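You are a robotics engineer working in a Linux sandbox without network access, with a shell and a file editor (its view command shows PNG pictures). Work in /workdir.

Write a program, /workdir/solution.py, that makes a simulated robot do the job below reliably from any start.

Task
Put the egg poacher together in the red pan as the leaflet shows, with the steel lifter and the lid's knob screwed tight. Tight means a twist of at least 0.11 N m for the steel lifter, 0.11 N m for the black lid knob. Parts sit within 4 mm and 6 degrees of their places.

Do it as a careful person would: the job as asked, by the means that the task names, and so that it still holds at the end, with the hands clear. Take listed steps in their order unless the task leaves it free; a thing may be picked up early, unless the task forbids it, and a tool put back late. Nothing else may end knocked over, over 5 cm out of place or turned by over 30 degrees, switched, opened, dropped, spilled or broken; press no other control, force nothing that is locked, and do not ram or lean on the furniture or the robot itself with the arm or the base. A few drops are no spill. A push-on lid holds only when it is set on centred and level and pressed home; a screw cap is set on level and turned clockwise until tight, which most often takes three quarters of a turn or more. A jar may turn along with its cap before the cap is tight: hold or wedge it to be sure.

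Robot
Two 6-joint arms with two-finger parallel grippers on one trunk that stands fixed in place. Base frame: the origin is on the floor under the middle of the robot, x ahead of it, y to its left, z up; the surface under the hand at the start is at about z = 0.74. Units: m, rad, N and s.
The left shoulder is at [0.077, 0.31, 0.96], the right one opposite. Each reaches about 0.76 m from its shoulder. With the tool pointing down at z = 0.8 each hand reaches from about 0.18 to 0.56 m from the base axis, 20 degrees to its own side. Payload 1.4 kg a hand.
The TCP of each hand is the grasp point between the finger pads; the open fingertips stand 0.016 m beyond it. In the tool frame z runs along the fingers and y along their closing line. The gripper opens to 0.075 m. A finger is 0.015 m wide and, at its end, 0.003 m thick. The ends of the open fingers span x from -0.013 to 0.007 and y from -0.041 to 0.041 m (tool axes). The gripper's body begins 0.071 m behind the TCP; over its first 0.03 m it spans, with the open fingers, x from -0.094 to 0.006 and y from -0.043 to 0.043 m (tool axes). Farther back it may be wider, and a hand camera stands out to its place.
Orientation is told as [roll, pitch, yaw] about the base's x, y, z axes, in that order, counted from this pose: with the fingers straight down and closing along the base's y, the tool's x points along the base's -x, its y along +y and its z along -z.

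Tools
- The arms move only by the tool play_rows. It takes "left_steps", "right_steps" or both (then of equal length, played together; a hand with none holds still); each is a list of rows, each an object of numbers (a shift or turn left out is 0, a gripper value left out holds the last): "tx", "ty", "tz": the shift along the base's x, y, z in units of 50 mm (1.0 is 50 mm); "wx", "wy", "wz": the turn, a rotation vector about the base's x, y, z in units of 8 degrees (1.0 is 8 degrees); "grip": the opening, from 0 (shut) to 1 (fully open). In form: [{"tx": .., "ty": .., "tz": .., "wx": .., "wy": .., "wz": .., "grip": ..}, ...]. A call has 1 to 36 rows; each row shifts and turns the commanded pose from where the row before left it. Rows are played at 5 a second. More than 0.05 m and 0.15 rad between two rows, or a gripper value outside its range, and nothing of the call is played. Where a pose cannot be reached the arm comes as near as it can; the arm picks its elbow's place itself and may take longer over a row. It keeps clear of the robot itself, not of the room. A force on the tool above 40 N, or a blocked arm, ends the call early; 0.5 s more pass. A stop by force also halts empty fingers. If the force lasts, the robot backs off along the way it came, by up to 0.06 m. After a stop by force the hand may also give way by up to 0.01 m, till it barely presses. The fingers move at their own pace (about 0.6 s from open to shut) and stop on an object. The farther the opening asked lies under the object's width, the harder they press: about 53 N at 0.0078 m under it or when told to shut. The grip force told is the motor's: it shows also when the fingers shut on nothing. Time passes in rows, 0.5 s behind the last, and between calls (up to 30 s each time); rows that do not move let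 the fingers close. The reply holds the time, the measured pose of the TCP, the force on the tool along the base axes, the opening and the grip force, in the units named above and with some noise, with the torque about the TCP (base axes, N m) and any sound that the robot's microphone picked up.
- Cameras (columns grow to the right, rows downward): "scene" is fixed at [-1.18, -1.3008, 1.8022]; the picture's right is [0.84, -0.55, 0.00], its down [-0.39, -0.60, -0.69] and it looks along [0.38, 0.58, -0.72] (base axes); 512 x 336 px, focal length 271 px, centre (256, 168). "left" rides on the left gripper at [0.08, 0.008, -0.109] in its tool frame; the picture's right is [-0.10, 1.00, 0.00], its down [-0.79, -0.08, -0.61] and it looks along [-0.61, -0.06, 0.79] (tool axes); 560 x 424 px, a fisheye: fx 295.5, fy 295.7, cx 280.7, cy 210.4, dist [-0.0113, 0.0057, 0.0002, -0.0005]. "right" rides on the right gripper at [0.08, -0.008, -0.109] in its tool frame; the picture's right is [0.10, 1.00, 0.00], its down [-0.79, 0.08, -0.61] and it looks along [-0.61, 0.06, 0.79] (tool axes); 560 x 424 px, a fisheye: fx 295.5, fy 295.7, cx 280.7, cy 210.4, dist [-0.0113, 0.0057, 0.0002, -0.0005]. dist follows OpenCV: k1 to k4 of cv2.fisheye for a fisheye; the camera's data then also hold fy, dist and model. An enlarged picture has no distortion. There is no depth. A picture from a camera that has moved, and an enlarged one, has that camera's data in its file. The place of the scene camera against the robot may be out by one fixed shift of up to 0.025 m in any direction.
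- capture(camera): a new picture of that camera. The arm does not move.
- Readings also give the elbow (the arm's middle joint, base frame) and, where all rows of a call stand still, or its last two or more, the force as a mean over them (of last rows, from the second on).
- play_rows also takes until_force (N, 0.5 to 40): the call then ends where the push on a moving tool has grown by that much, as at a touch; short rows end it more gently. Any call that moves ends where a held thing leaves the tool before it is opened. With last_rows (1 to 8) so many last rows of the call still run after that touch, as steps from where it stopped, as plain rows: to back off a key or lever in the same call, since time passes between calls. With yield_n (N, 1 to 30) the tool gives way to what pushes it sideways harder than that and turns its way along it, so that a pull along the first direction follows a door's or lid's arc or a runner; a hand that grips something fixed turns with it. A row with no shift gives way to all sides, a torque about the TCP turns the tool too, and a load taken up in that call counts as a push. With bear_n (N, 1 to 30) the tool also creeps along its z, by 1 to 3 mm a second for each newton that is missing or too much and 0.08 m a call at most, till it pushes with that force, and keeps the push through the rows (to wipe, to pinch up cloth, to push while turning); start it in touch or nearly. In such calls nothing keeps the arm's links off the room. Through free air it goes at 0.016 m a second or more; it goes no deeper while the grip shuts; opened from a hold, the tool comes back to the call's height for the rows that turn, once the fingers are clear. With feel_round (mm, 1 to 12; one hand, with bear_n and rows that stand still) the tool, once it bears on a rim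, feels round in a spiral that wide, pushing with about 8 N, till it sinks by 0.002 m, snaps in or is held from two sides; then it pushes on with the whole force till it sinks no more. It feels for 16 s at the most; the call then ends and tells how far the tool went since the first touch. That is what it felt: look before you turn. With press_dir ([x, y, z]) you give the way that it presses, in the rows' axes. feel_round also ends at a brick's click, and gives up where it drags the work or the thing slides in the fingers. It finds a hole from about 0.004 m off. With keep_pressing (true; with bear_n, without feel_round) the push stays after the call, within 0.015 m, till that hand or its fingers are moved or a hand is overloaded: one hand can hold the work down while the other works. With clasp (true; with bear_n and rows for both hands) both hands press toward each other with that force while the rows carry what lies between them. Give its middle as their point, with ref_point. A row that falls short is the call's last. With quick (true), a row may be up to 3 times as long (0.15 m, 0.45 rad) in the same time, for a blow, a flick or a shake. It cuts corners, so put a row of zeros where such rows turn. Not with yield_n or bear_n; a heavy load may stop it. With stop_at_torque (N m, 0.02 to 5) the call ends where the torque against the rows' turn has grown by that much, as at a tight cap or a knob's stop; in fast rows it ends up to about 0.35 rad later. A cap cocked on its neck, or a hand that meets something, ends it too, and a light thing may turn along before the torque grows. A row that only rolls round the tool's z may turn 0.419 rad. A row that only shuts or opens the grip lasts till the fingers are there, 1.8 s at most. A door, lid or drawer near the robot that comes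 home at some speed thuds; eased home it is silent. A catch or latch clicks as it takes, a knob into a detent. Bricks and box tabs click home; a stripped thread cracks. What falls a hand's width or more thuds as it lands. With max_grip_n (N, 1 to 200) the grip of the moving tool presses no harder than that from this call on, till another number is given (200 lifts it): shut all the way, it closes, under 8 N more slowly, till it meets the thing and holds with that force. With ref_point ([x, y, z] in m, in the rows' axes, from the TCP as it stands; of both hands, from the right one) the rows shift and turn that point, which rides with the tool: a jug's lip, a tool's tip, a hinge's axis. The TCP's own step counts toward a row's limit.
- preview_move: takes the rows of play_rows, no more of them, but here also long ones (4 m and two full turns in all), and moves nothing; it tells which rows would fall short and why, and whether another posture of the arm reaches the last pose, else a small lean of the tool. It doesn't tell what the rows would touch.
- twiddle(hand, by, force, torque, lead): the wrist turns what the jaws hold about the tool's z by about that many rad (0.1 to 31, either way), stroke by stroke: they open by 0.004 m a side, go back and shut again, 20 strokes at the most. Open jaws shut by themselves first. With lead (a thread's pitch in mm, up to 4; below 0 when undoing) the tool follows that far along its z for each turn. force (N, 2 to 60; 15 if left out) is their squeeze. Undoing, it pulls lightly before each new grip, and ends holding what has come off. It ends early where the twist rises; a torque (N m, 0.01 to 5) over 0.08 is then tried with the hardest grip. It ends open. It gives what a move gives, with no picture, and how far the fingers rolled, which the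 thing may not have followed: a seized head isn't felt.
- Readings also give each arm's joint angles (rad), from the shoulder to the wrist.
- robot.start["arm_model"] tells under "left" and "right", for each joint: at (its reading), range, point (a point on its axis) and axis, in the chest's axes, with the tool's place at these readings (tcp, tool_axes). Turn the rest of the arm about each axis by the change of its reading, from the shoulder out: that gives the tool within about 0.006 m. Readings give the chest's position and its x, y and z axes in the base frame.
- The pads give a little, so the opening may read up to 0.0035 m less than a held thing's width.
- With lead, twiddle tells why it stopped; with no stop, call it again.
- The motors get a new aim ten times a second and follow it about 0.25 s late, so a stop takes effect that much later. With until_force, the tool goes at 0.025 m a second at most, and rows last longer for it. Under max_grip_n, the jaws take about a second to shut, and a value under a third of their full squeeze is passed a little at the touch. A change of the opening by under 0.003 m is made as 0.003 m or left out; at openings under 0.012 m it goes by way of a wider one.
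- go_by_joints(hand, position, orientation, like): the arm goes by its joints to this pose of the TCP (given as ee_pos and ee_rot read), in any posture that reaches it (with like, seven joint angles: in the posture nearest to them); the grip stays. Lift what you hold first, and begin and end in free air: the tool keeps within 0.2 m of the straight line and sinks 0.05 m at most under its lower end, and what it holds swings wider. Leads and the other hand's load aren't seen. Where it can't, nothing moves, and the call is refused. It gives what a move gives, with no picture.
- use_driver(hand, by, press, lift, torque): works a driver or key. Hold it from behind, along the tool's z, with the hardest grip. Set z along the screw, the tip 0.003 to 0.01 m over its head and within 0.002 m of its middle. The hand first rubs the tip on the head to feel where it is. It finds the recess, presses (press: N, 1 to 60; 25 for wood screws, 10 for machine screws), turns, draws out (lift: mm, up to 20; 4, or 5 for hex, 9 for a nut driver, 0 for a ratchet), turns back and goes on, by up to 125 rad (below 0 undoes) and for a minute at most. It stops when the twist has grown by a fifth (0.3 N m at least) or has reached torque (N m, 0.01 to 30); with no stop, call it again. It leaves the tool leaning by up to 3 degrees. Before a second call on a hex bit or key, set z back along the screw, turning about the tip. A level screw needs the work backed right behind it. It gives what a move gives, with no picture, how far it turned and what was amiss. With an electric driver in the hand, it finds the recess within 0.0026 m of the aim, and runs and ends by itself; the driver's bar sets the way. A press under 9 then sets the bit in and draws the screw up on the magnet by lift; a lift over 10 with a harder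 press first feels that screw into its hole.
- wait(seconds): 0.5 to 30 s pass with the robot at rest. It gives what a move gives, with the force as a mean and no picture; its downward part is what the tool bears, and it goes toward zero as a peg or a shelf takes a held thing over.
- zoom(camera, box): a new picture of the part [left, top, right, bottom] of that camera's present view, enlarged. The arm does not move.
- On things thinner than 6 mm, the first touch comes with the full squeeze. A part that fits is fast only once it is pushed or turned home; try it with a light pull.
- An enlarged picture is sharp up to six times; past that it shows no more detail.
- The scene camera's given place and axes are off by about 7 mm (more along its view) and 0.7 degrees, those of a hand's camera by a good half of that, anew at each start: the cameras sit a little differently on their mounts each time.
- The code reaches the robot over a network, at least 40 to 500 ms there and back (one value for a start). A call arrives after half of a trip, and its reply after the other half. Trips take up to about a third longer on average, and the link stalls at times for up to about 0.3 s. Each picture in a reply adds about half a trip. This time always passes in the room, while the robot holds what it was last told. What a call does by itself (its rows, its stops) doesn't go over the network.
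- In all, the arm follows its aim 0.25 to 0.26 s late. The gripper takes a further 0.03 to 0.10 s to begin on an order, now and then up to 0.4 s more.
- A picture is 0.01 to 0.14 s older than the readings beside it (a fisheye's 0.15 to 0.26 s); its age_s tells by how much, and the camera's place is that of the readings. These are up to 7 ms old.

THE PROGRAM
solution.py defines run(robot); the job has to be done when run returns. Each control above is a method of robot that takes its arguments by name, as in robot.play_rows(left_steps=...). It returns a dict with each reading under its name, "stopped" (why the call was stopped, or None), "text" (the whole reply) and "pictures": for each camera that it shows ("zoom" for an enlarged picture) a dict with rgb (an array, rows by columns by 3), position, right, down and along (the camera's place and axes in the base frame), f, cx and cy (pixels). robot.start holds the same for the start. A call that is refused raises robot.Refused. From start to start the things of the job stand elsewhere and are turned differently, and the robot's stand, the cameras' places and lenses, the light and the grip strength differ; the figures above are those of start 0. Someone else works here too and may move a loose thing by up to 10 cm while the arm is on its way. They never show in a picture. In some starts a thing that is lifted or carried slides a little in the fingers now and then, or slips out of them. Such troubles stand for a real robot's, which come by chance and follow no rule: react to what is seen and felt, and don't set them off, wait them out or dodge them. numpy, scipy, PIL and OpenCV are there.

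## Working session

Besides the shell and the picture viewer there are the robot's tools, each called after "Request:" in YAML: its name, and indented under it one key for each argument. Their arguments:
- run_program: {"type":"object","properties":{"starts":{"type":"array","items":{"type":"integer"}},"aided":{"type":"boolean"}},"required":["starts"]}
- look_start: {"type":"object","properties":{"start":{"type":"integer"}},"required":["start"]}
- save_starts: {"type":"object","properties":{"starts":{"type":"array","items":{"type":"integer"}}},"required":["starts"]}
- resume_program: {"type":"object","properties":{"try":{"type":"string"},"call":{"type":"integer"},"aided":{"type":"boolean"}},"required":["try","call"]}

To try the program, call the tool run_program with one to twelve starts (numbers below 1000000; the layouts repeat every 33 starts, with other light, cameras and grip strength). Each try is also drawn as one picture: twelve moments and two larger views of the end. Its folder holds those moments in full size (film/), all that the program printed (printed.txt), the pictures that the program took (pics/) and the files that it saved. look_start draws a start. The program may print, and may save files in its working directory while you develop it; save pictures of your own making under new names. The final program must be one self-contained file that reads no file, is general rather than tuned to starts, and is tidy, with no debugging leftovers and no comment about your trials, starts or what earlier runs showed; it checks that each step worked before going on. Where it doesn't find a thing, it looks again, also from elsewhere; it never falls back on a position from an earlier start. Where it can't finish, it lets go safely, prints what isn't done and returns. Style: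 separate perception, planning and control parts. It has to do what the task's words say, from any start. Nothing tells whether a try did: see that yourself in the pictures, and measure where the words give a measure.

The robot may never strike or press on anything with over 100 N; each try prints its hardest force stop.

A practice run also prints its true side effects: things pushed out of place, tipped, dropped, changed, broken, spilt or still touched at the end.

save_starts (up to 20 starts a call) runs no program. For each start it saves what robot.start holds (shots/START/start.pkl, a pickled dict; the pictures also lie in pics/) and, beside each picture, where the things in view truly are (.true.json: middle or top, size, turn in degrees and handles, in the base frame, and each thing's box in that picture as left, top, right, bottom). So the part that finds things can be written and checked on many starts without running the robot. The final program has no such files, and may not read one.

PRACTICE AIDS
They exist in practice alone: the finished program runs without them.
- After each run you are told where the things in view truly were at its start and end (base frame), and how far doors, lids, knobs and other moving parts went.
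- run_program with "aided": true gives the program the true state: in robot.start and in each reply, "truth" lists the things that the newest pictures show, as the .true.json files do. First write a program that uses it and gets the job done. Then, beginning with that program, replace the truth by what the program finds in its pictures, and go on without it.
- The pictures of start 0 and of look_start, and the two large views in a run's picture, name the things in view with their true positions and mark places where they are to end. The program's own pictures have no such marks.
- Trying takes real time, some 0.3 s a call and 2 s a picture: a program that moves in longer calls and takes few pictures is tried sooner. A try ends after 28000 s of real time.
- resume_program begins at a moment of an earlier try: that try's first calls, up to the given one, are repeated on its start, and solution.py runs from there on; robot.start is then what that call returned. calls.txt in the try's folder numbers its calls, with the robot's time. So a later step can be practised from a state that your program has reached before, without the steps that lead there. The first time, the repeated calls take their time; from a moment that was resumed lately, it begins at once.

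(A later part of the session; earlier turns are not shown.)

```bash
cd /workdir; cat src/a_geometry.py src/b_parts.py src/b_shapes.py
```

```text
"""Assembles the egg poacher: plate, lifter, four cups, lid and knob, in the leaflet's order.

The file has four parts: geometry (arms and parts), perception, planning and control,
followed by the job that ties them together. Lengths are in metres and angles in radians,
unless a name or a comment says otherwise. A pose is a 4 x 4 matrix in the base frame; most
functions also take arrays of poses.
"""
import contextlib
import functools
import itertools
from dataclasses import dataclass, field

import cv2
import numpy as np
from scipy import fft, ndimage, sparse
from scipy.spatial.transform import Rotation


class Mishap(Exception):
    """A step went otherwise than planned."""


# ======================================================================================
# Geometry
# ======================================================================================

MM = 1e-3
DEG = np.pi / 180
X, Y, Z = np.eye(3)
SIDES = ("left", "right")
TABLE_Z = 0.74


def shift(vectors):
    vectors = np.asarray(vectors, float)
    poses = np.tile(np.eye(4), vectors.shape[:-1] + (1, 1))
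    poses[..., :3, 3] = vectors
    return poses


def rotate(vectors):
    """The turns given by rotation vectors."""
    poses = shift(np.zeros(np.shape(vectors)))
    matrices = Rotation.from_rotvec(np.reshape(vectors, (-1, 3))).as_matrix()
    poses[..., :3, :3] = matrices.reshape(poses.shape[:-2] + (3, 3))
    return poses


def spin(axis, angles):
    return rotate(np.multiply.outer(angles, axis))


def raised(pose, heights):
    return shift(np.multiply.outer(heights, Z)) @ pose


def levelled(pose):
    return shift(place_of(pose)) @ spin(Z, yaw_of(pose))


def place_of(pose):
    return pose[..., :3, 3]


def axis_of(pose):
    return pose[..., :3, 2]


def inverse(pose):
    return np.linalg.inv(pose)


def transform(pose, points):
    return points @ np.swapaxes(pose[..., :3, :3], -1, -2) + pose[..., None, :3, 3]


def nudged(pose, step):
    """The pose shifted by step[:3] and turned about its own origin by step[3:]."""
    centre = place_of(pose)
    return shift(centre + step[..., :3]) @ rotate(step[..., 3:]) @ shift(-centre) @ pose


def difference(pose, reference):
    """The step that takes the reference to the pose."""
    turn = pose[..., :3, :3] @ np.swapaxes(reference[..., :3, :3], -1, -2)
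    vectors = Rotation.from_matrix(turn.reshape(-1, 3, 3)).as_rotvec().reshape(turn.shape[:-1])
    return np.concatenate([place_of(pose) - place_of(reference), vectors], -1)


def length(vectors):
    return np.linalg.norm(vectors, axis=-1)


def unit(vectors):
    return vectors / (length(vectors)[..., None] + 1e-12)


def wrap(angle, period=2 * np.pi):
    return (angle + period / 2) % period - period / 2


def heading(vector):
    return np.arctan2(vector[..., 1], vector[..., 0])


def yaw_of(pose):
    return heading(pose[..., :3, 0])


def tilt(pose):
    return np.arccos(np.clip(pose[..., 2, 2], -1, 1))


def apart(a, b):
    """The level distance between two poses."""
    return length(a[..., :2, 3] - b[..., :2, 3])


def around(count):
    return np.arange(count) * 2 * np.pi / count


def circle(angles):
    return np.stack([np.cos(angles), np.sin(angles), np.zeros_like(angles)], -1)


def lattice(*axes):
    """All combinations of the values, one to a row."""
    return np.stack(np.meshgrid(*axes, indexing="ij"), -1).reshape(-1, len(axes)).astype(float)


# ---- The arms ------------------------------------------------------------------------

TOOL_DOWN = np.diag([-1.0, 1.0, -1.0, 1.0])
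ARM_BASE = {"left": np.array([0.06, 0.3, 0.96]), "right": np.array([0.06, -0.3, 0.96])}
SHOULDER, UPPER_ARM, FOREARM, WRIST = 0.02, 0.264, np.array([-0.06, 0, 0.245]), 0.074
TCP_FROM_WRIST = np.array([0.044, 0, 0.1664])
JOINT_LOW = np.array([-2.583, -1.535, 0.45, -1.535, -1.535, -2.059])
JOINT_HIGH = np.array([2.583, 2.059, 2.88, 1.535, 1.535, 2.059])
ELBOW_STRAIGHT = np.arctan2(-FOREARM[0], FOREARM[2])
STIFFNESS = np.array([80, 80, 80, 20, 10, 10])  # of the joints, in N m a radian
FULL_OPENING = 0.075
PAD = np.array([0.3, 0, 11]) * MM  # the middle of the fingers' ends, in the tool frame


def tool_pose(pad, yaw=0.0, pitch=0.0):
    """The hand with its pads at a point, leant from straight down so that it points toward the yaw."""
    return shift(pad) @ spin(Z, yaw) @ spin(-Y, pitch) @ TOOL_DOWN @ shift(-PAD)


def forward(side, q):
    offsets = (ARM_BASE[side], SHOULDER * X, UPPER_ARM * Z, FOREARM, WRIST * Z, 0 * Z)
    pose = np.eye(4)
    for k, (offset, axis) in enumerate(zip(offsets, (Z, Y, Y, Y, X, Z))):
        pose = pose @ shift(offset) @ spin(axis, q[..., k])
    return pose @ shift(TCP_FROM_WRIST)


def joints_for(side, pose, elbow_range=(ELBOW_STRAIGHT, np.pi + ELBOW_STRAIGHT)):
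    """The elbow-up joint angles of a tool pose; the tool falls short rather than leave the elbow's range."""
    wrist = place_of(pose) - pose[..., :3, :3] @ TCP_FROM_WRIST - ARM_BASE[side]
    swing = heading(wrist)
    cos, sin = np.cos(swing)[..., None], np.sin(swing)[..., None]
    ahead = cos * pose[..., 0, :3] + sin * pose[..., 1, :3]
    across = cos * pose[..., 1, :3] - sin * pose[..., 0, :3]
    lean = -np.arcsin(np.clip(across[..., 2], -1, 1))
    pitch = np.arctan2(ahead[..., 2], pose[..., 2, 2]) % (2 * np.pi)
    roll = np.arctan2(across[..., 0], across[..., 1])
    out = length(wrist[..., :2]) - SHOULDER - WRIST * np.sin(pitch)
    rise = wrist[..., 2] - WRIST * np.cos(pitch)
    forearm = length(FOREARM)
    cosine = (out ** 2 + rise ** 2 - UPPER_ARM ** 2 - forearm ** 2) / (2 * UPPER_ARM * forearm)
    bend = np.clip(np.arccos(np.clip(cosine, -1, 1)), *np.subtract(elbow_range, ELBOW_STRAIGHT))
    shoulder = np.arctan2(out, rise) - np.arctan2(forearm * np.sin(bend), UPPER_ARM + forearm * np.cos(bend))
    elbow = bend + ELBOW_STRAIGHT
    return np.stack([swing, shoulder, elbow, pitch - shoulder - elbow, lean, roll], -1)


def give(side, q, force):
    """How far the soft joints have to be sent past q for the pads to exert a force there."""
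    poses = forward(side, q[..., None, :] + np.r_[np.zeros((1, 6)), 1e-6 * np.eye(6)])
    work = place_of(poses @ shift(PAD)) @ force
    return (work[..., 1:] - work[..., :1]) / 1e-6 / STIFFNESS


def leeway(q):
    """How far the joints stand from their nearest limit; below zero, the pose is out of reach."""
    return np.minimum(q - JOINT_LOW, JOINT_HIGH - q).min(-1)


class ArmModel:
    """Relates one arm's readings to where its hand and its camera truly are.

    The errors are six joint offsets, a step of the camera on its mount, and the rise, roll
    and pitch of the arm's base.
    """

    USUAL = np.array([0, 0.7, 0, 0, 0, 0, 0, 0, 0, 0, 0, 0, 0, 0, -0.7]) * DEG
    SPREAD = np.r_[np.array([2, 0.6, 0.7, 2, 2, 2]) * DEG, [5 * MM] * 3, [0.4 * DEG] * 3,
                   1 * MM, 0.15 * DEG, 0.3 * DEG]
    SAG = np.array([0, 0, 0, 0.018, 0, 0])  # how far the wrist droops under the hand held level

    def __init__(self, side, given_mount, errors=USUAL):
        self.side, self.given_mount, self.errors = side, given_mount, errors
        self.mount = nudged(given_mount, errors[6:12])
        base = shift(ARM_BASE[side])
        self.base = nudged(base, np.r_[0, 0, errors[12:], 0]) @ inverse(base)

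    def _bias(self, q):
        return self.errors[:6] + self.SAG * np.sin(q[..., 1:4].sum(-1, keepdims=True))

    def tool(self, q):
        """The true tool pose at the read joint angles q."""
        return self.base @ forward(self.side, q + self._bias(q))

    def joints(self, pose, *elbow_range):
        """The read joint angles that put the tool at a true pose."""
        q = joints_for(self.side, inverse(self.base) @ pose, *elbow_range)
        return q - self._bias(q - self.errors[:6])

    def nearest_joints(self, pose, least_elbow):
        """Joint angles within their ranges that bring the tool near a pose."""
        q = self.joints(pose, (least_elbow, JOINT_HIGH[2] - 0.06))
        return np.clip(q, JOINT_LOW + 0.02, JOINT_HIGH - 0.02)


# ---- The hand ------------------------------------------------------------------------

# A finger's sections along the tool's z, in mm: z, its two edges in x, and its thickness.
FINGER = np.array([(16, 7.7, -7.3, 1.8), (-9, 7.7, -24, 6), (-40, 7.7, -46, 18),
                   (-55, 7.7, -92, 25), (-71, 7.7, -94, 25)])


def hand_hulls(opening):
    """Convex bodies that cover what the hand's own camera sees of it, in the tool frame."""
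    hulls = [lattice((-94, -40, 9), (-45, 0, 45), (-64, -100)) * MM,
             lattice((-72, -40, -12), (-32, 0, 32), (-90, -170)) * MM]
    for sign, k in itertools.product((1, -1), range(len(FINGER) - 1)):
        corners = [lattice((near, far), (0, thick), (z,)) for z, near, far, thick in FINGER[k:k + 2]]
        hulls.append((np.vstack(corners) * MM + [0, opening / 2, 0]) * [1, sign, 1])
    return hulls


# ---- Shapes, all given in mm ---------------------------------------------------------

SHARP, ROUND, UNSEEN = 2, 1, 0  # how a corner of a profile shows in a picture


def spaced(a, b, spacing):
    """Evenly spaced points between a and b."""
    count = max(1, round(length(b - a) / spacing))
    return a + (np.arange(count)[:, None] + 0.5) / count * (b - a)


class Lathe:
    """A solid of revolution about z; its profile of (r, z, kind) runs counterclockwise."""

    def __init__(self, profile, spacing, pose=np.eye(4)):
        self.pose, self.spacing = pose, spacing * MM
        self.corners, self.kinds = np.array(profile)[:, :2] * MM, np.array(profile)[:, 2]
        self.normals = unit(np.diff(self.corners, axis=0))[:, ::-1] * [1, -1]
        self.levels = (self.normals * self.corners[1:]).sum(1)
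        rings = [(k, a) for k, (r, _) in enumerate(self.corners) if self.kinds[k] != UNSEEN
                 for a in around(int(max(12, 2 * np.pi * r / self.spacing)))]
        self.ring, self.ring_angle = np.array([k for k, _ in rings], int), np.array([a for _, a in rings])

    def edges(self, eye):
        """The creases and the silhouette for an eye: points and the directions of the edges there."""
        outward = circle(self.ring_angle)
        points = [outward * self.corners[self.ring, :1] + Z * self.corners[self.ring, 1:]]
        facing = np.c_[outward @ eye, np.full(len(outward), eye[2])] @ self.normals.T > self.levels
        before, after = (facing[np.arange(len(facing)), np.clip(self.ring - k, 0, len(self.levels) - 1)] for k in (1, 0))
        shown = (before != after) | (self.kinds[self.ring] == SHARP) & before
        points, tangents = [points[0][shown]], [np.cross(Z, outward[shown])]
        for k, (normal, level) in enumerate(zip(self.normals, self.levels)):
            reach = normal[0] * length(eye[:2])
            if reach > abs(level - normal[1] * eye[2]) and length(self.corners[k + 1] - self.corners[k]) > 2 * MM:
                for side in circle(heading(eye) + np.array([-1, 1]) * np.arccos((level - normal[1] * eye[2]) / reach)):
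                    a, b = self.corners[k:k + 2] @ np.array([side, Z])
                    points.append(spaced(a, b, self.spacing))
                    tangents.append(np.tile(unit(b - a), (len(points[-1]), 1)))
        return np.vstack(points), np.vstack(tangents)

    def hides(self, points, eye):
        """Whether the solid stands between each point and the eye."""
        ray, (across, up) = unit(eye - points), self.normals.T
        rest, slope = self.levels - up * points[:, 2:], up * ray[:, 2:]
        a = across ** 2 * (ray[:, :2] ** 2).sum(1, keepdims=True) - slope ** 2 + 1e-12
        b = across ** 2 * (ray[:, :2] * points[:, :2]).sum(1, keepdims=True) + rest * slope
        c = across ** 2 * (points[:, :2] ** 2).sum(1, keepdims=True) - rest ** 2
        distance = (np.multiply.outer([-1, 1], np.sqrt(np.maximum(b * b - a * c, 0))) - b) / a
        hit = points[:, None] + distance[..., None] * ray[:, None]
        hit = np.stack([length(hit[..., :2]), hit[..., 2]], -1)
        on_face = length(hit - self.corners[1:]) + length(hit - self.corners[:-1]) \
            < length(np.diff(self.corners, axis=0)) + 1e-6
        return (on_face & (distance > 1.5 * MM)).any((0, 2))

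    def surface(self, spacing):
        profile = np.vstack([np.r_[[a], spaced(a, b, spacing)] for a, b in zip(self.corners, self.corners[1:])])
        return np.vstack([r * circle(around(int(2 * np.pi * r / spacing) + 3)) + z * Z for r, z in profile])


class Block:
    """A box between two corners; its edges are left out so far from their ends."""

    def __init__(self, low, high, spacing, rounding=0.0, pose=np.eye(4)):
        self.low, self.high, self.pose = np.array(low) * MM, np.array(high) * MM, pose
        corners = lattice(*zip(self.low, self.high))
        lines = [(a, b, unit(b - a) * rounding * MM) for a, b in itertools.combinations(corners, 2)
                 if (a != b).sum() == 1 and length(b - a) > 2 * rounding * MM]
        points = [spaced(a + inset, b - inset, spacing * MM) for a, b, inset in lines]
        self.points = np.vstack(points)
        self.tangents = np.repeat([unit(b - a) for a, b, _ in lines], [len(p) for p in points], axis=0)

    def edges(self, eye):
        return self.points, self.tangents

    def hides(self, points, eye):
        ray = unit(eye - points) + 1e-9
        bounds = np.array([self.low - points, self.high - points]) / ray
        return bounds.max(0).min(1) > np.maximum(bounds.min(0).max(1), 0) + 0.5 * MM

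    def surface(self, spacing):
        axes = [np.linspace(a, b, int((b - a) / spacing) + 2) for a, b in zip(self.low, self.high)]
        return np.vstack([lattice(*[axis[[0, -1]] if i == k else axis for i, axis in enumerate(axes)])
                          for k in range(3)])


class Sheet:
    """A thin disc at a height, with round holes."""

    def __init__(self, radius, height, holes, hole_radius):
        self.radius, self.height, self.hole_radius = radius * MM, height * MM, hole_radius * MM
        self.holes, self.pose = holes, np.eye(4)

    def _covers(self, points):
        return (length(points[:, :2]) < self.radius) \
            & (length((points[:, None] - self.holes)[..., :2]).min(1) > self.hole_radius)

    def hides(self, points, eye):
        depth = self.height - points[:, 2:]
        return (depth[:, 0] > 1.5 * MM) & self._covers(points + (eye - points) * depth / (eye[2] - points[:, 2:]))

    def surface(self, spacing):
        steps = np.arange(-self.radius, self.radius, spacing)
        points = lattice(steps, steps, [self.height])
        return points[self._covers(points)]


def rod(a, b, radius, spacing):
    a, b = np.array(a) * MM, np.array(b) * MM
    pose = shift(a) @ spin(Z, heading(b - a)) @ spin(Y, np.pi / 2)
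    return Lathe([(0, 0, UNSEEN), (radius, 0, UNSEEN), (radius, length(b - a) / MM, UNSEEN)], spacing, pose)


class Shape:
    """A thing's shape as a set of solids. Its origin is the middle of its underside.

    Its marks are the solids that show how it is turned about z. It looks the same after a turn
    by its period (0 for any turn), and can lie at rest with the given tilts. Its sheets and its
    glass have no edges of their own, and glass hides nothing.
    """

    def __init__(self, name, solids, marks=(), period=0, tilts=(0,), weight=0.0, sheets=(), glass=()):
        self.name, self.solids, self.marks = name, [*solids, *marks], marks
        self.sheets, self.glass, self.weight = sheets, glass, weight
        self.period, self.tilts = period * DEG, np.array(tilts) * DEG
        rough = self.surface(6 * MM)
        self.middle = (rough.max(0) + rough.min(0)) / 2
        self.radius = length(rough - self.middle).max()
        self.large = self.radius > 0.06

    def cloud(self):
        return self.surface(1.4 * MM)

    def sparse(self):
        return self.surface(self.radius / 12)

    def resting(self, spot, turn):
        """The pose with a given turn whose middle is over a spot and whose lowest point is as high as that."""
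        centred = turn @ shift(-self.middle)
        return shift(spot - transform(centred, self.sparse)[..., 2:].min(-2) * Z) @ centred

    def centre(self, pose):
        return place_of(pose @ shift(self.middle))

    def surface(self, spacing):
        solids = (*self.solids, *self.sheets, *self.glass)
        return np.vstack([transform(solid.pose, solid.surface(spacing)) for solid in solids])

    def may_hide(self, pose, centre, radius, eye):
        """Whether the thing comes near the eye's line of sight to a ball."""
        ray, own = centre - eye, self.centre(pose) - eye
        return length(own - np.clip(own @ ray / (ray @ ray), 0, 1) * ray) < self.radius + radius

    def hides(self, pose, points, eye, own=False):
        hidden = np.zeros(len(points), bool)
        for solid in self.solids if own else (*self.solids, *self.sheets):
            local = transform(inverse(pose @ solid.pose), np.r_[points, [eye]])
            hidden |= solid.hides(local[:-1], local[-1])
        return hidden

    def outline(self, pose, eye, marks_only=False):
        """The edges that an eye sees of the thing at a pose: points and directions."""
        points, tangents = [], []
        for solid in self.marks if marks_only else self.solids:
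            whole = pose @ solid.pose
            own_points, own_tangents = solid.edges(transform(inverse(whole), eye[None])[0])
            points.append(transform(whole, own_points))
            tangents.append(own_tangents @ whole[:3, :3].T)
        points, tangents = np.vstack(points), np.vstack(tangents)
        shown = ~self.hides(pose, points, eye, own=True)
        return points[shown], tangents[shown]


def stud(foot, top):
    return Lathe([(3, foot, ROUND), (3, top - 1, ROUND), (2.2, top, ROUND), (0, top, UNSEEN)], 2.5)


def pan_handle(end):
    bars = (((97, 30), (113, 30)), ((122, 19), (122, -19)), ((97, -30), (113, -30)))
    return [rod((end * a[0], a[1], 54.7), (end * b[0], b[1], 54.7), 4.8, 4) for a, b in bars]


LEDGE, RIM, PLATE_TOP, FLANGE, LID_LIP, LID_TOP = np.array([40, 67.5, 1.6, 27, 6.5, 29]) * MM
HOLES = circle(around(4) + np.pi / 4) * 50.1 * MM
CUP_SEATS = shift(HOLES + (PLATE_TOP - FLANGE) * Z) @ spin(Z, heading(HOLES))  # on the plate, with the tabs outward

PAN = Shape("pan", [
    Lathe([(0, 0, UNSEEN), (80.7, 1, ROUND), (82.7, 3, ROUND), (82.7, 36.6, UNSEEN), (92.3, 36.6, ROUND),
           (96, 66.5, SHARP), (95.5, 67.5, UNSEEN), (91.5, 67.5, SHARP), (89.8, 39.5, UNSEEN),
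           (80.2, 39.5, SHARP), (80.2, 2.4, UNSEEN), (0, 2.4, UNSEEN)], 9)],
    marks=pan_handle(1) + pan_handle(-1), period=180)
HANDLES = np.array([(122, 0, 59), (-122, 0, 59)]) * MM
PLATE = Shape("cup plate", [
    Lathe([(82, 0, UNSEEN), (88.6, 0, ROUND), (88.6, 1.6, SHARP), (82, 1.6, UNSEEN)], 8), stud(1.6, 16)],
    marks=[Lathe([(34, 1.6, UNSEEN), (29, 1.6, SHARP), (29, 0, ROUND), (34, 0, UNSEEN)], 6, shift(hole))
           for hole in HOLES],
    period=90, weight=1.5, sheets=[Sheet(82, 1.6, HOLES, 29)])
LIFTER = Shape("steel lifter", [
    Lathe([(0, 3, UNSEEN), (3.2, 3, UNSEEN), (3.2, 0, SHARP), (8.4, 0, SHARP), (9, 0.6, ROUND), (9, 15.5, SHARP),
           (12, 19, SHARP), (12, 32, ROUND), (11.4, 33.4, ROUND), (10, 34, ROUND), (0, 34, UNSEEN)], 2)],
    tilts=(0, 90, 180))
CUP_RIM = [(29, 27, SHARP), (32.5, 27, ROUND), (32.5, 29, SHARP), (26.4, 29, SHARP), (25.9, 27, UNSEEN)]
CUP = Shape("cup", [
    Lathe([(0, 0, UNSEEN), (20.1, 0, SHARP), (22.1, 2, ROUND), *CUP_RIM[:-1], (20, 2, UNSEEN), (0, 2, UNSEEN)], 4)],
    marks=[Block((27.6, -7.8, 29), (30.5, 7.8, 45.6), 1.6, 1.6)], period=360, tilts=(0, 68, 20, 165))
TAB = np.array([29, 0, 38]) * MM
LID = Shape("glass lid", [
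    Lathe([(85, 0, UNSEEN), (88, 0, ROUND), (88, 6.5, UNSEEN), (97, 6.5, ROUND), (97, 9.4, SHARP),
           (85.3, 11, SHARP), (85, 0, UNSEEN)], 8),
    Lathe([(0, 27, UNSEEN), (16.1, 27, UNSEEN), (16.1, 29, SHARP), (0, 29, UNSEEN)], 3), stud(29, 43.4)],
    weight=3.3, glass=[Lathe([(85, 11, UNSEEN), (55, 21.5, UNSEEN), (16, 27, UNSEEN)], 8)])
KNOB = Shape("lid knob", [
    Lathe([(0, 0, UNSEEN), (11.3, 0, ROUND), (11.9, 0.6, ROUND), (11.9, 21.7, UNSEEN), (19.5, 21.7, ROUND),
           (20, 22.2, ROUND), (20, 31.4, ROUND), (19.2, 33.2, ROUND), (17.4, 34, ROUND), (0, 34, UNSEEN)], 2.5)],
    tilts=(0, 90, 70, 180))
SCREWS = (LIFTER, KNOB)
BOARD = Shape("board", [Block((-150, -150, 0), (150, 150, 10), 12, 20)], period=90)
LEAFLET = Shape("leaflet", [Block((0, -210, 0), (1, 210, 300), 12, pose=spin(Y, 30 * DEG))], period=360)
```

```bash
cd /workdir; cat src/c_view.py src/d_fit.py
```

```text
# ======================================================================================
# Perception
# ======================================================================================

def sample(image, uv):
    """Bilinear samples of an image at an array of pixel positions."""
    flat = np.asarray(uv, np.float32).reshape(-1, 2)
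    padded = np.zeros((len(flat) // 1024 * 1024 + 1024, 2), np.float32)
    padded[:len(flat)] = flat
    values = cv2.remap(image, padded.reshape(-1, 1024, 2), None, cv2.INTER_LINEAR)
    return values.reshape(len(padded), -1)[:len(flat)].reshape(np.shape(uv)[:-1] + image.shape[2:])


def blur(image, sigma):
    return cv2.GaussianBlur(image, (0, 0), sigma)


def squared_slopes(image):
    """The gradient of a picture's logarithm as a complex number (down, right), squared."""
    soft = np.log(blur(image, 0.8) + 20)
    return ((cv2.Sobel(soft, -1, 0, 1) + 1j * cv2.Sobel(soft, -1, 1, 0)) ** 2).mean(-1)


def edginess(image, _=None, faint=0.3):
    """Near one on an edge that is more than faint, with twice the angle of its normal as the phase."""
    squares = squared_slopes(image)
    return squares / (abs(squares) + faint ** 2)


def given_pose(picture):
    axes = np.array([picture["right"], picture["down"], picture["along"]]).T
    return shift(picture["position"]) @ rotate(Rotation.from_matrix(axes).as_rotvec())


class View:
    """A hand camera's picture, with the true pose of the camera and what the hand hides."""

    def __init__(self, picture, model, opening):
        self.picture, self.side, self.opening = picture, model.side, opening
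        self.rgb = picture["rgb"].astype(np.float32)
        self.f = picture["f"]
        self.focal = np.array([picture["f"], picture.get("fy", picture["f"])])
        self.centre = np.array([picture["cx"], picture["cy"]])
        self.lens = picture["dist"] if picture.get("model") == "fisheye" else None
        read_tool = given_pose(picture) @ inverse(model.given_mount)
        self.q = joints_for(self.side, read_tool)
        self.place(model)

    def place(self, model, pose=None):
        self.pose = model.tool(self.q) @ model.mount if pose is None else pose
        self.tool = self.pose @ inverse(model.mount)
        self.eye = self.pose[:3, 3]
        self.free = self._free_mask()

    def edges(self):
        scale = min(1, 450 / self.f)
        edges = edginess(cv2.resize(self.rgb, None, fx=scale, fy=scale, interpolation=cv2.INTER_AREA), faint=0.13)
        edges = blur(np.dstack([edges.real, edges.imag]), scale * self.f / 300)
        return cv2.resize(edges, self.free.shape[::-1]) * self.free[..., None]

    def discount(self, things):
        """Takes the outlines of known things out of the picture's edges."""
        for thing in things:
            points, tangents = thing.shape.outline(thing.pose, self.eye)
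            dashes = self.project(points[:, None] + np.array([[-5 * MM], [5 * MM]]) * tangents[:, None])
            cv2.polylines(self.edges, np.int32(np.rint(dashes)), False, (0, 0), 4)

    def _bend(self, angle):
        return 1 + np.polyval(np.r_[self.lens[::-1], 0], angle ** 2)

    def project(self, points, pose=None):
        pose = self.pose if pose is None else pose
        local = (points - pose[:3, 3]) @ pose[:3, :3]
        if self.lens is None:
            scale = 1 / np.maximum(local[..., 2], 1e-4)
        else:
            radius = np.hypot(local[..., 0], local[..., 1]) + 1e-12
            angle = np.arctan2(radius, local[..., 2])
            scale = angle * self._bend(angle) / radius
        return self.centre + self.focal * local[..., :2] * scale[..., None]

    def local_rays(self, uv):
        xy = (uv - self.centre) / self.focal
        if self.lens is None:
            return unit(np.concatenate([xy, np.ones_like(xy[..., :1])], -1))
        bent = angle = np.linalg.norm(xy, axis=-1, keepdims=True)
        for _ in range(4):
            angle = bent / self._bend(angle)
        return np.concatenate([unit(xy) * np.sin(angle), np.cos(angle)], -1)

    def on_level(self, uv, z):
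        """Where the rays through these pixels meet the level z."""
        rays = self.local_rays(np.asarray(uv, float)) @ self.pose[:3, :3].T
        return self.eye + rays * (z - self.eye[2]) / np.minimum(rays[..., 2:], -1e-3)

    def edge_pixels(self, points, tangents, pose=None):
        """Where an outline's points fall in the picture, and its normals there."""
        uv = self.project(points, pose)
        along = unit(self.project(points + 1e-4 * tangents, pose) - uv)
        return uv, along[..., ::-1] * [-1, 1]

    def hide(self, mask, points):
        """Clears the picture of a convex body in a mask."""
        hull = cv2.convexHull(np.int32(np.clip(self.project(points), -3000, 3000)))
        cv2.fillConvexPoly(mask, hull, 0)

    def _free_mask(self):
        mask = np.ones(self.rgb.shape[:2], np.uint8)
        for hull in hand_hulls(self.opening):
            self.hide(mask, transform(self.tool, hull))
        if self.lens is not None:
            rows, columns = np.indices(mask.shape)
            mask[np.hypot(columns - self.centre[0], rows - self.centre[1]) > 1.04 * self.f] = 0
        size = 2 * int(max(2, self.f / 250)) + 1
        return cv2.erode(mask, np.ones((size, size)), borderValue=0).astype(np.float32)

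    def sees(self, points):
        return sample(self.free, self.project(points)) > 0.99


def level_grid(step, x_range, y_range):
    """The points of a map on the floor, with x along its rows and y along its columns."""
    x, y = np.meshgrid(np.arange(*x_range, step), np.arange(*y_range, step), indexing="ij")
    return np.stack([x, y, np.zeros_like(x)], -1)


def top_view(view, grid, hiders=()):
    """The picture laid onto a level grid, and where it is valid."""
    uv, free = view.project(grid), view.free.copy()
    for thing in hiders:
        view.hide(free, transform(thing.pose, thing.shape.sparse))
    return sample(view.rgb, uv), (sample(free, uv) > 0.99) & (length(grid - view.eye) < 0.55)


def erode(mask, size):
    return cv2.erode(mask.astype(np.uint8), np.ones((size, size))) > 0


def dilate(mask, size):
    return ~erode(~mask, size)


def reddish(image, _=None):
    red, green, blue = np.moveaxis(blur(image, 1.2), -1, 0)
    return (red > 1.5 * green) & (green < 1.5 * blue) & (blue < 1.8 * green)


def yellowish(image, _=None):
    red, green, blue = np.moveaxis(blur(image, 1.2), -1, 0)
    return (green > 1.7 * blue) & (red > 0.9 * green) & (red < 1.55 * green)


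def wooden(image, _=None):
    red, green, blue = np.moveaxis(blur(image, 1.2), -1, 0)
    return (red > 1.15 * blue + 4) & (red < 1.45 * green) & (green < 1.65 * blue)


def balance(views):
    """Takes the colour cast out of one camera's pictures of the table, by their two main tints: wood and grey."""
    grid = level_grid(8 * MM, (0.0, 0.9), (-0.8, 0.8)) + TABLE_Z * Z
    logs = np.log(np.vstack([image[valid] for image, valid in (top_view(view, grid) for view in views)]) + 1)
    tints = logs - logs[:, 1:2]
    between = tints.mean(0)
    for _ in range(6):
        warm = (tints - between) @ (1, 0, -1) > 0
        between = (np.median(tints[warm], 0) + np.median(tints[~warm], 0)) / 2
    for view in views:
        view.rgb *= (1.08, 1, 0.89) / np.exp(between)


def strongest_edges(profile, offsets):
    """The offset and height of the peak in each row of edge strengths."""
    best = np.clip(profile.argmax(1), 1, len(offsets) - 2)
    before, peak, after = (profile[np.arange(len(best)), best + k] for k in (-1, 0, 1))
    fraction = 0.5 * (after - before) / np.maximum(2 * peak - before - after, 1e-9)
    return offsets[best] + np.clip(fraction, -1, 1) * (offsets[1] - offsets[0]), peak


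def best_of(scored, count):
    return [item for _, item in sorted(scored, key=lambda entry: -entry[0])[:count]]


def jacobian(function, x, step=1e-5):
    value = function(x)
    return np.stack([(function(x + step * e) - value) / step for e in np.eye(len(x))], -1)


# ---- Calibration: the readings are some degrees off, anew at each start ---------------

def finger_edges(views, model):
    """Finds the open fingers' outline in the mean of one camera's pictures.

    Returns the outline's points in the tool frame, their pixels and the normals there.
    """
    half = 500 * views[0].opening
    lines = (((-8.7, 0, 14), (-35.05, 0, -25)), ((7.7, 5.3, -6), (7.7, 1.73, 14)),
             ((7.7, 17.8, -40), (7.7, 6.16, -12)))
    points, tangents = [], []
    for sign, (a, b) in itertools.product((1, -1), lines):
        a, b = ((np.array(p) + [0, half, 0]) * [1, sign, 1] * MM for p in (a, b))
        points += list(np.linspace(a, b, 14)[1:-1])
        tangents += [unit(b - a) * sign] * 12
    points, tangents, view = np.array(points), np.array(tangents), views[0]
    grey = np.mean([v.rgb for v in views], axis=(0, 3))
    soft = blur(np.log(grey + 10), 1.5)
    _, normals = view.edge_pixels(points, tangents, model.mount)
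    steps, best = np.arange(-16, 17), []
    for z in steps:
        uv = view.project(points - lattice(steps, steps, [z])[:, None] * MM, model.mount)
        contrast = np.clip(sample(soft, uv + 2 * normals) - sample(soft, uv - 2 * normals), -0.3, 0.3).mean(1)
        best.append((contrast.max(), uv[contrast.argmax()].copy()))
    uv = best_of(best, 1)[0]
    offsets = np.arange(-4, 4.1, 0.5)
    line = uv[:, None] + offsets[:, None] * normals[:, None]
    sharp = blur(grey, 0.8)
    rise = sample(sharp, line + normals[:, None]) - sample(sharp, line - normals[:, None])
    return points, uv + strongest_edges(rise, offsets)[0][:, None] * normals, normals


def grain_features(view):
    """SIFT features of the table's wood grain: their places, descriptors and rays."""
    step = 1.25 * MM
    grid = level_grid(step, (0.14, 0.9), view.eye[1] + np.array([-0.45, 0.45])) + TABLE_Z * Z
    image, valid = top_view(view, grid)
    mask = erode(valid & wooden(image), 7)
    grey, weight = image.mean(-1), mask.astype(np.float32)
    grain = blur(grey, 0.7) * (blur(weight, 8) + 1e-6) / (blur(grey * weight, 8) + 1e-3) - 1
    grain = np.clip(128 + 700 * grain * weight, 0, 255).astype(np.uint8)
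    sift = cv2.SIFT_create(1500, contrastThreshold=0.01)
    found = {k.pt: k for k in sift.detect(grain, erode(mask, 5).astype(np.uint8))}
    keys, descriptors = sift.compute(grain, [cv2.KeyPoint(*k.pt, k.size, 0) for k in found.values()])
    places = grid[0, 0] + np.array([(k.pt[1], k.pt[0], 0) for k in keys]).reshape(-1, 3) * step
    return places[:, :2], descriptors, view.local_rays(view.project(places))


def grain_matches(views):
    """Spots of the table seen in two pictures: the pictures' numbers and the two rays."""
    features, numbers, rays = [grain_features(v) for v in views], [], []
    for i, j in itertools.combinations(range(len(views)), 2):
        (xy_i, sift_i, rays_i), (xy_j, sift_j, rays_j) = features[i], features[j]
        if min(len(xy_i), len(xy_j)) < 20:
            continue
        pairs = np.array([(a.queryIdx, a.trainIdx) for a, b in cv2.BFMatcher().knnMatch(sift_i, sift_j, 2)
                          if a.distance < 0.8 * b.distance], int).reshape(-1, 2)
        pairs = pairs[np.linalg.norm(xy_i[pairs[:, 0]] - xy_j[pairs[:, 1]], axis=1) < 0.12]
        if len(pairs) < 12:
            continue
        _, agree = cv2.findHomography(xy_i[pairs[:, 0]], xy_j[pairs[:, 1]], cv2.RANSAC, 1.5 * MM)
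        pairs = pairs[agree[:, 0] > 0]
        if len(pairs) >= 12:
            for a, b in pairs[::1 + len(pairs) // 80]:
                numbers.append((i, j))
                rays.append((rays_i[a], rays_j[b]))
    return np.array(numbers, int).reshape(-1, 2), np.array(rays).reshape(-1, 2, 3)


def calibrate(views, models):
    """Fits each arm's joint offsets and camera mount, and each picture's pose.

    The wood grain has to agree between all pictures, and the fingers have to lie where the
    camera sees them. Returns the new arm models and the median misfit on the table.
    """
    numbers, rays = grain_matches(views)
    own = {s: [i for i, v in enumerate(views) if v.side == s] for s in SIDES}
    fingers = {s: finger_edges([views[i] for i in own[s]], models[s]) for s in SIDES}
    play = np.repeat([0.6 * MM, 0.1 * DEG], 3)
    poses, joints = np.array([v.pose for v in views]), np.array([v.q for v in views])
    errors, count = np.array([models[s].errors for s in SIDES]), len(views)
    size = 6 * count + errors.size

    def spots(step):
        moved = nudged(poses, step)[numbers]
        world = np.einsum("nkij,nkj->nki", moved[..., :3, :3], rays)
        return moved[..., :2, 3] + world[..., :2] * (TABLE_Z - moved[..., 2:3, 3]) / world[..., 2:]

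    def arm_misfit(side, error):
        model = ArmModel(side, models[side].given_mount, error)
        points, uv, normals = fingers[side]
        outline = ((views[own[side][0]].project(points, model.mount) - uv) * normals).sum(1)
        cameras = difference(poses[own[side]], model.tool(joints[own[side]]) @ model.mount)
        return np.r_[(cameras / play).ravel(), (error - model.USUAL) / model.SPREAD, outline / 0.3]

    for tolerance in np.geomspace(40 * MM, 0.8 * MM, 14).tolist() + [0.8 * MM] * 4:
        gaps = -np.diff(spots(np.zeros(6)), axis=1)[:, 0]
        weight = 1 / (1.5 * MM) / np.sqrt(1 + (gaps ** 2).sum(1) / tolerance ** 2)
        slopes = jacobian(spots, np.zeros(6)) * np.array([1, -1])[:, None, None] * weight[:, None, None, None]
        rows = np.broadcast_to(2 * np.arange(len(gaps))[:, None, None, None] + np.arange(2)[:, None], slopes.shape)
        columns = np.broadcast_to(6 * numbers[:, :, None, None] + np.arange(6), slopes.shape)
        table = sparse.csr_matrix((slopes.ravel(), (rows.ravel(), columns.ravel())), (gaps.size, size))
        normal, pull = (table.T @ table).toarray(), table.T @ (gaps * weight[:, None]).ravel()
        for k, side in enumerate(SIDES):
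            misfit = arm_misfit(side, errors[k])
            block = np.zeros((len(misfit), size))
            block[:, 6 * count + 15 * k:][:, :15] = jacobian(lambda e: arm_misfit(side, e), errors[k])
            for row, i in enumerate(own[side]):
                block[6 * row:6 * row + 6, 6 * i:6 * i + 6] = np.diag(1 / play)
            trust, edge = np.ones(len(misfit)), slice(-len(fingers[side][0]), None)
            trust[edge] /= 1 + (misfit[edge] * 0.5 * MM / tolerance) ** 2
            normal, pull = normal + block.T * trust @ block, pull + block.T * trust @ misfit
        step = -np.linalg.solve(normal, pull)
        poses = nudged(poses, step[:6 * count].reshape(-1, 6))
        errors = errors + step[6 * count:].reshape(2, -1)
    fitted = {s: ArmModel(s, models[s].given_mount, e) for s, e in zip(SIDES, errors)}
    for view, pose in zip(views, poses):
        view.place(fitted[view.side], pose)
    return fitted, np.median(np.linalg.norm(gaps, axis=1)) if len(gaps) > 200 else np.inf


# ---- Fitting a shape's outline to the edges in pictures ------------------------------

def _softened(view, level):
    return blur(view.rgb, 1.4 ** level)


def softened(view, sigma):
    return _softened(view, round(np.log(max(sigma, 0.7)) / np.log(1.4)))


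def edges_near(view, points, tangents, reach):
    """Searches a picture across an outline, up to the reach to either side.

    Returns the directions of search, and for each point the offsets and the worth (0 to 1)
    of its best edges.
    """
    across = unit(np.cross(tangents, points - view.eye))
    pixel = np.median(length(points - view.eye)) / view.f
    step = max(reach / 16, 0.7 * pixel)
    count = int(max(4, reach / step)) + 2
    offsets = np.arange(-count, count + 1) * step
    uv = view.project(points)
    normal = (view.project(points + step * across) - uv) / step
    along = unit(normal)[:, ::-1] * [-1, 1] * (2 * step / pixel)
    strips = uv[:, None] + offsets[:, None] * normal[:, None] + np.multiply.outer([-1, 0, 1], along)[:, :, None]
    colour = sample(softened(view, 0.8 * step / pixel), strips)
    mean = colour.mean(0)
    strength = length(mean[:, 2:] - mean[:, :-2]) - 0.4 * length(colour[2] - colour[0])[:, 1:-1]
    before, here, after = strength[:, :-2], strength[:, 1:-1], strength[:, 2:]
    contrast = np.maximum(here, 0) / (length(mean[:, 2:-2]) + 60)
    worth = contrast ** 2 / (contrast ** 2 + 0.025 ** 2) * (here > before) * (here >= after)
    places = offsets[2:-2] + 0.5 * step * (after - before) / np.maximum(2 * here - before - after, 1e-6)
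    best = np.argsort(-worth, axis=1)[:, :4]
    return across, np.take_along_axis(places, best, 1), np.take_along_axis(worth, best, 1), step


def alignment(view, points, tangents):
    """How well the picture's contours run along an outline at each point, however faint they are: -1 to 1."""
    uv, normals = view.edge_pixels(points, tangents)
    step = max(0.2 * MM * view.f / np.median(length(points - view.eye)), 1.0)
    along, across = step * lattice(range(-4, 5), range(-2, 3)).T[..., None, None]
    patches = sample(softened(view, step), uv + across * normals + along * normals[:, ::-1] * [-1, 1])
    slopes = np.gradient(np.log(patches.reshape(9, 5, -1, 3) + 20), axis=(0, 1))
    lengthwise, crosswise = ((slope[1:-1, 1:-1] ** 2).mean((0, 1, 3)) for slope in slopes)
    return (crosswise - lengthwise) / (crosswise + lengthwise + 0.005 ** 2)


class Evidence:
    """The edges near a shape's outline in some pictures, as a function of a small step of its pose."""

    def __init__(self, shape, pose, views, reach, others=(), marks_only=False):
        self.centre, self.count, self.sights, found = shape.centre(pose), 0, [], []
        for view in views:
            points, tangents = shape.outline(pose, view.eye, marks_only)
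            seen = view.sees(points)
            for other in others:
                if other.shape.may_hide(other.pose, self.centre, shape.radius, view.eye):
                    seen &= ~other.shape.hides(other.pose, points, view.eye)
            if seen.sum() >= 8:
                across, places, worth, step = edges_near(view, points[seen], tangents[seen], reach)
                slopes = np.c_[across, np.cross(points[seen] - self.centre, across)]
                slack = np.hypot(1.3 * step, (0.15 if len(views) == 1 else 0.6) * MM)
                found.append((slopes / slack, places / slack, worth))
                self.count += len(worth)
                self.sights.append((view, points[seen], tangents[seen]))
        found = found or [(np.zeros((1, 6)), np.zeros((1, 4)), np.zeros((1, 4)))]
        self.slopes, self.places, self.worth = (np.vstack(column) for column in zip(*found))

    def matches(self, steps, stride=1):
        misses = self.places[::stride].astype(np.float32) - (steps @ self.slopes[::stride].T).astype(np.float32)[..., None]
        return self.worth[::stride].astype(np.float32) * np.exp(-0.5 * misses ** 2)

    def score(self, steps, stride=1):
        return self.matches(steps, stride).max(-1).mean(-1)

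    def verdict(self, step):
        """The share of the outline that is found, by its edges and by its direction; less where little is in sight."""
        aligned = sum(alignment(view, transform(self.motion(step), points), tangents).sum()
                      for view, points, tangents in self.sights)
        return (self.score(step) * self.count + aligned) / 2 / (self.count + 10)

    def motion(self, step):
        return shift(self.centre + step[:3]) @ rotate(step[3:]) @ shift(-self.centre)

    def surplus(self, steps):
        """How many more of the outline's points are found than by chance."""
        return (self.score(steps) - 0.3) * self.count

    def search(self, spread):
        """The best step among random ones, drawn ever closer round the best."""
        random, centre, width = np.random.default_rng(0), np.zeros(6), spread
        for _ in range(4):
            steps = np.r_[[centre], centre + width * random.normal(size=(400, 6))]
            merit = self.score(steps, 1 + len(self.slopes) // 200) - 0.004 * ((steps / spread) ** 2).sum(1)
            centre, width = steps[merit.argmax()], 0.55 * width
        return centre

    def refine(self, step, offset, spread):
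        """Weighted least squares from a step, held by a prior from which the pose is already offset."""
        rows = np.arange(len(self.slopes))
        for _ in range(6):
            matches = self.matches(step)
            best = matches.argmax(1)
            weighted = self.slopes.T * matches[rows, best] * 40 / len(rows)
            step = np.linalg.solve(weighted @ self.slopes + np.diag(spread ** -2.0),
                                   weighted @ self.places[rows, best] - offset / spread ** 2)
        return step


def fit(shape, pose, views, spread, others=(), reaches=(12 * MM, 4 * MM, 1.5 * MM)):
    """The pose near a given one that best lays the shape's outline on the pictures' edges.

    The spread tells how far off the given pose may be. Returns the pose and its score.
    """
    total = np.zeros(6)
    for reach in reaches:
        evidence = Evidence(shape, pose, views, reach, others)
        limit = np.repeat([0.4 * reach, 0.4 * reach / shape.radius], 3)
        step = evidence.refine(evidence.search(np.minimum(spread, limit)), total, spread)
        pose, total = evidence.motion(step) @ pose, total + step
    return pose, evidence.verdict(step)
```

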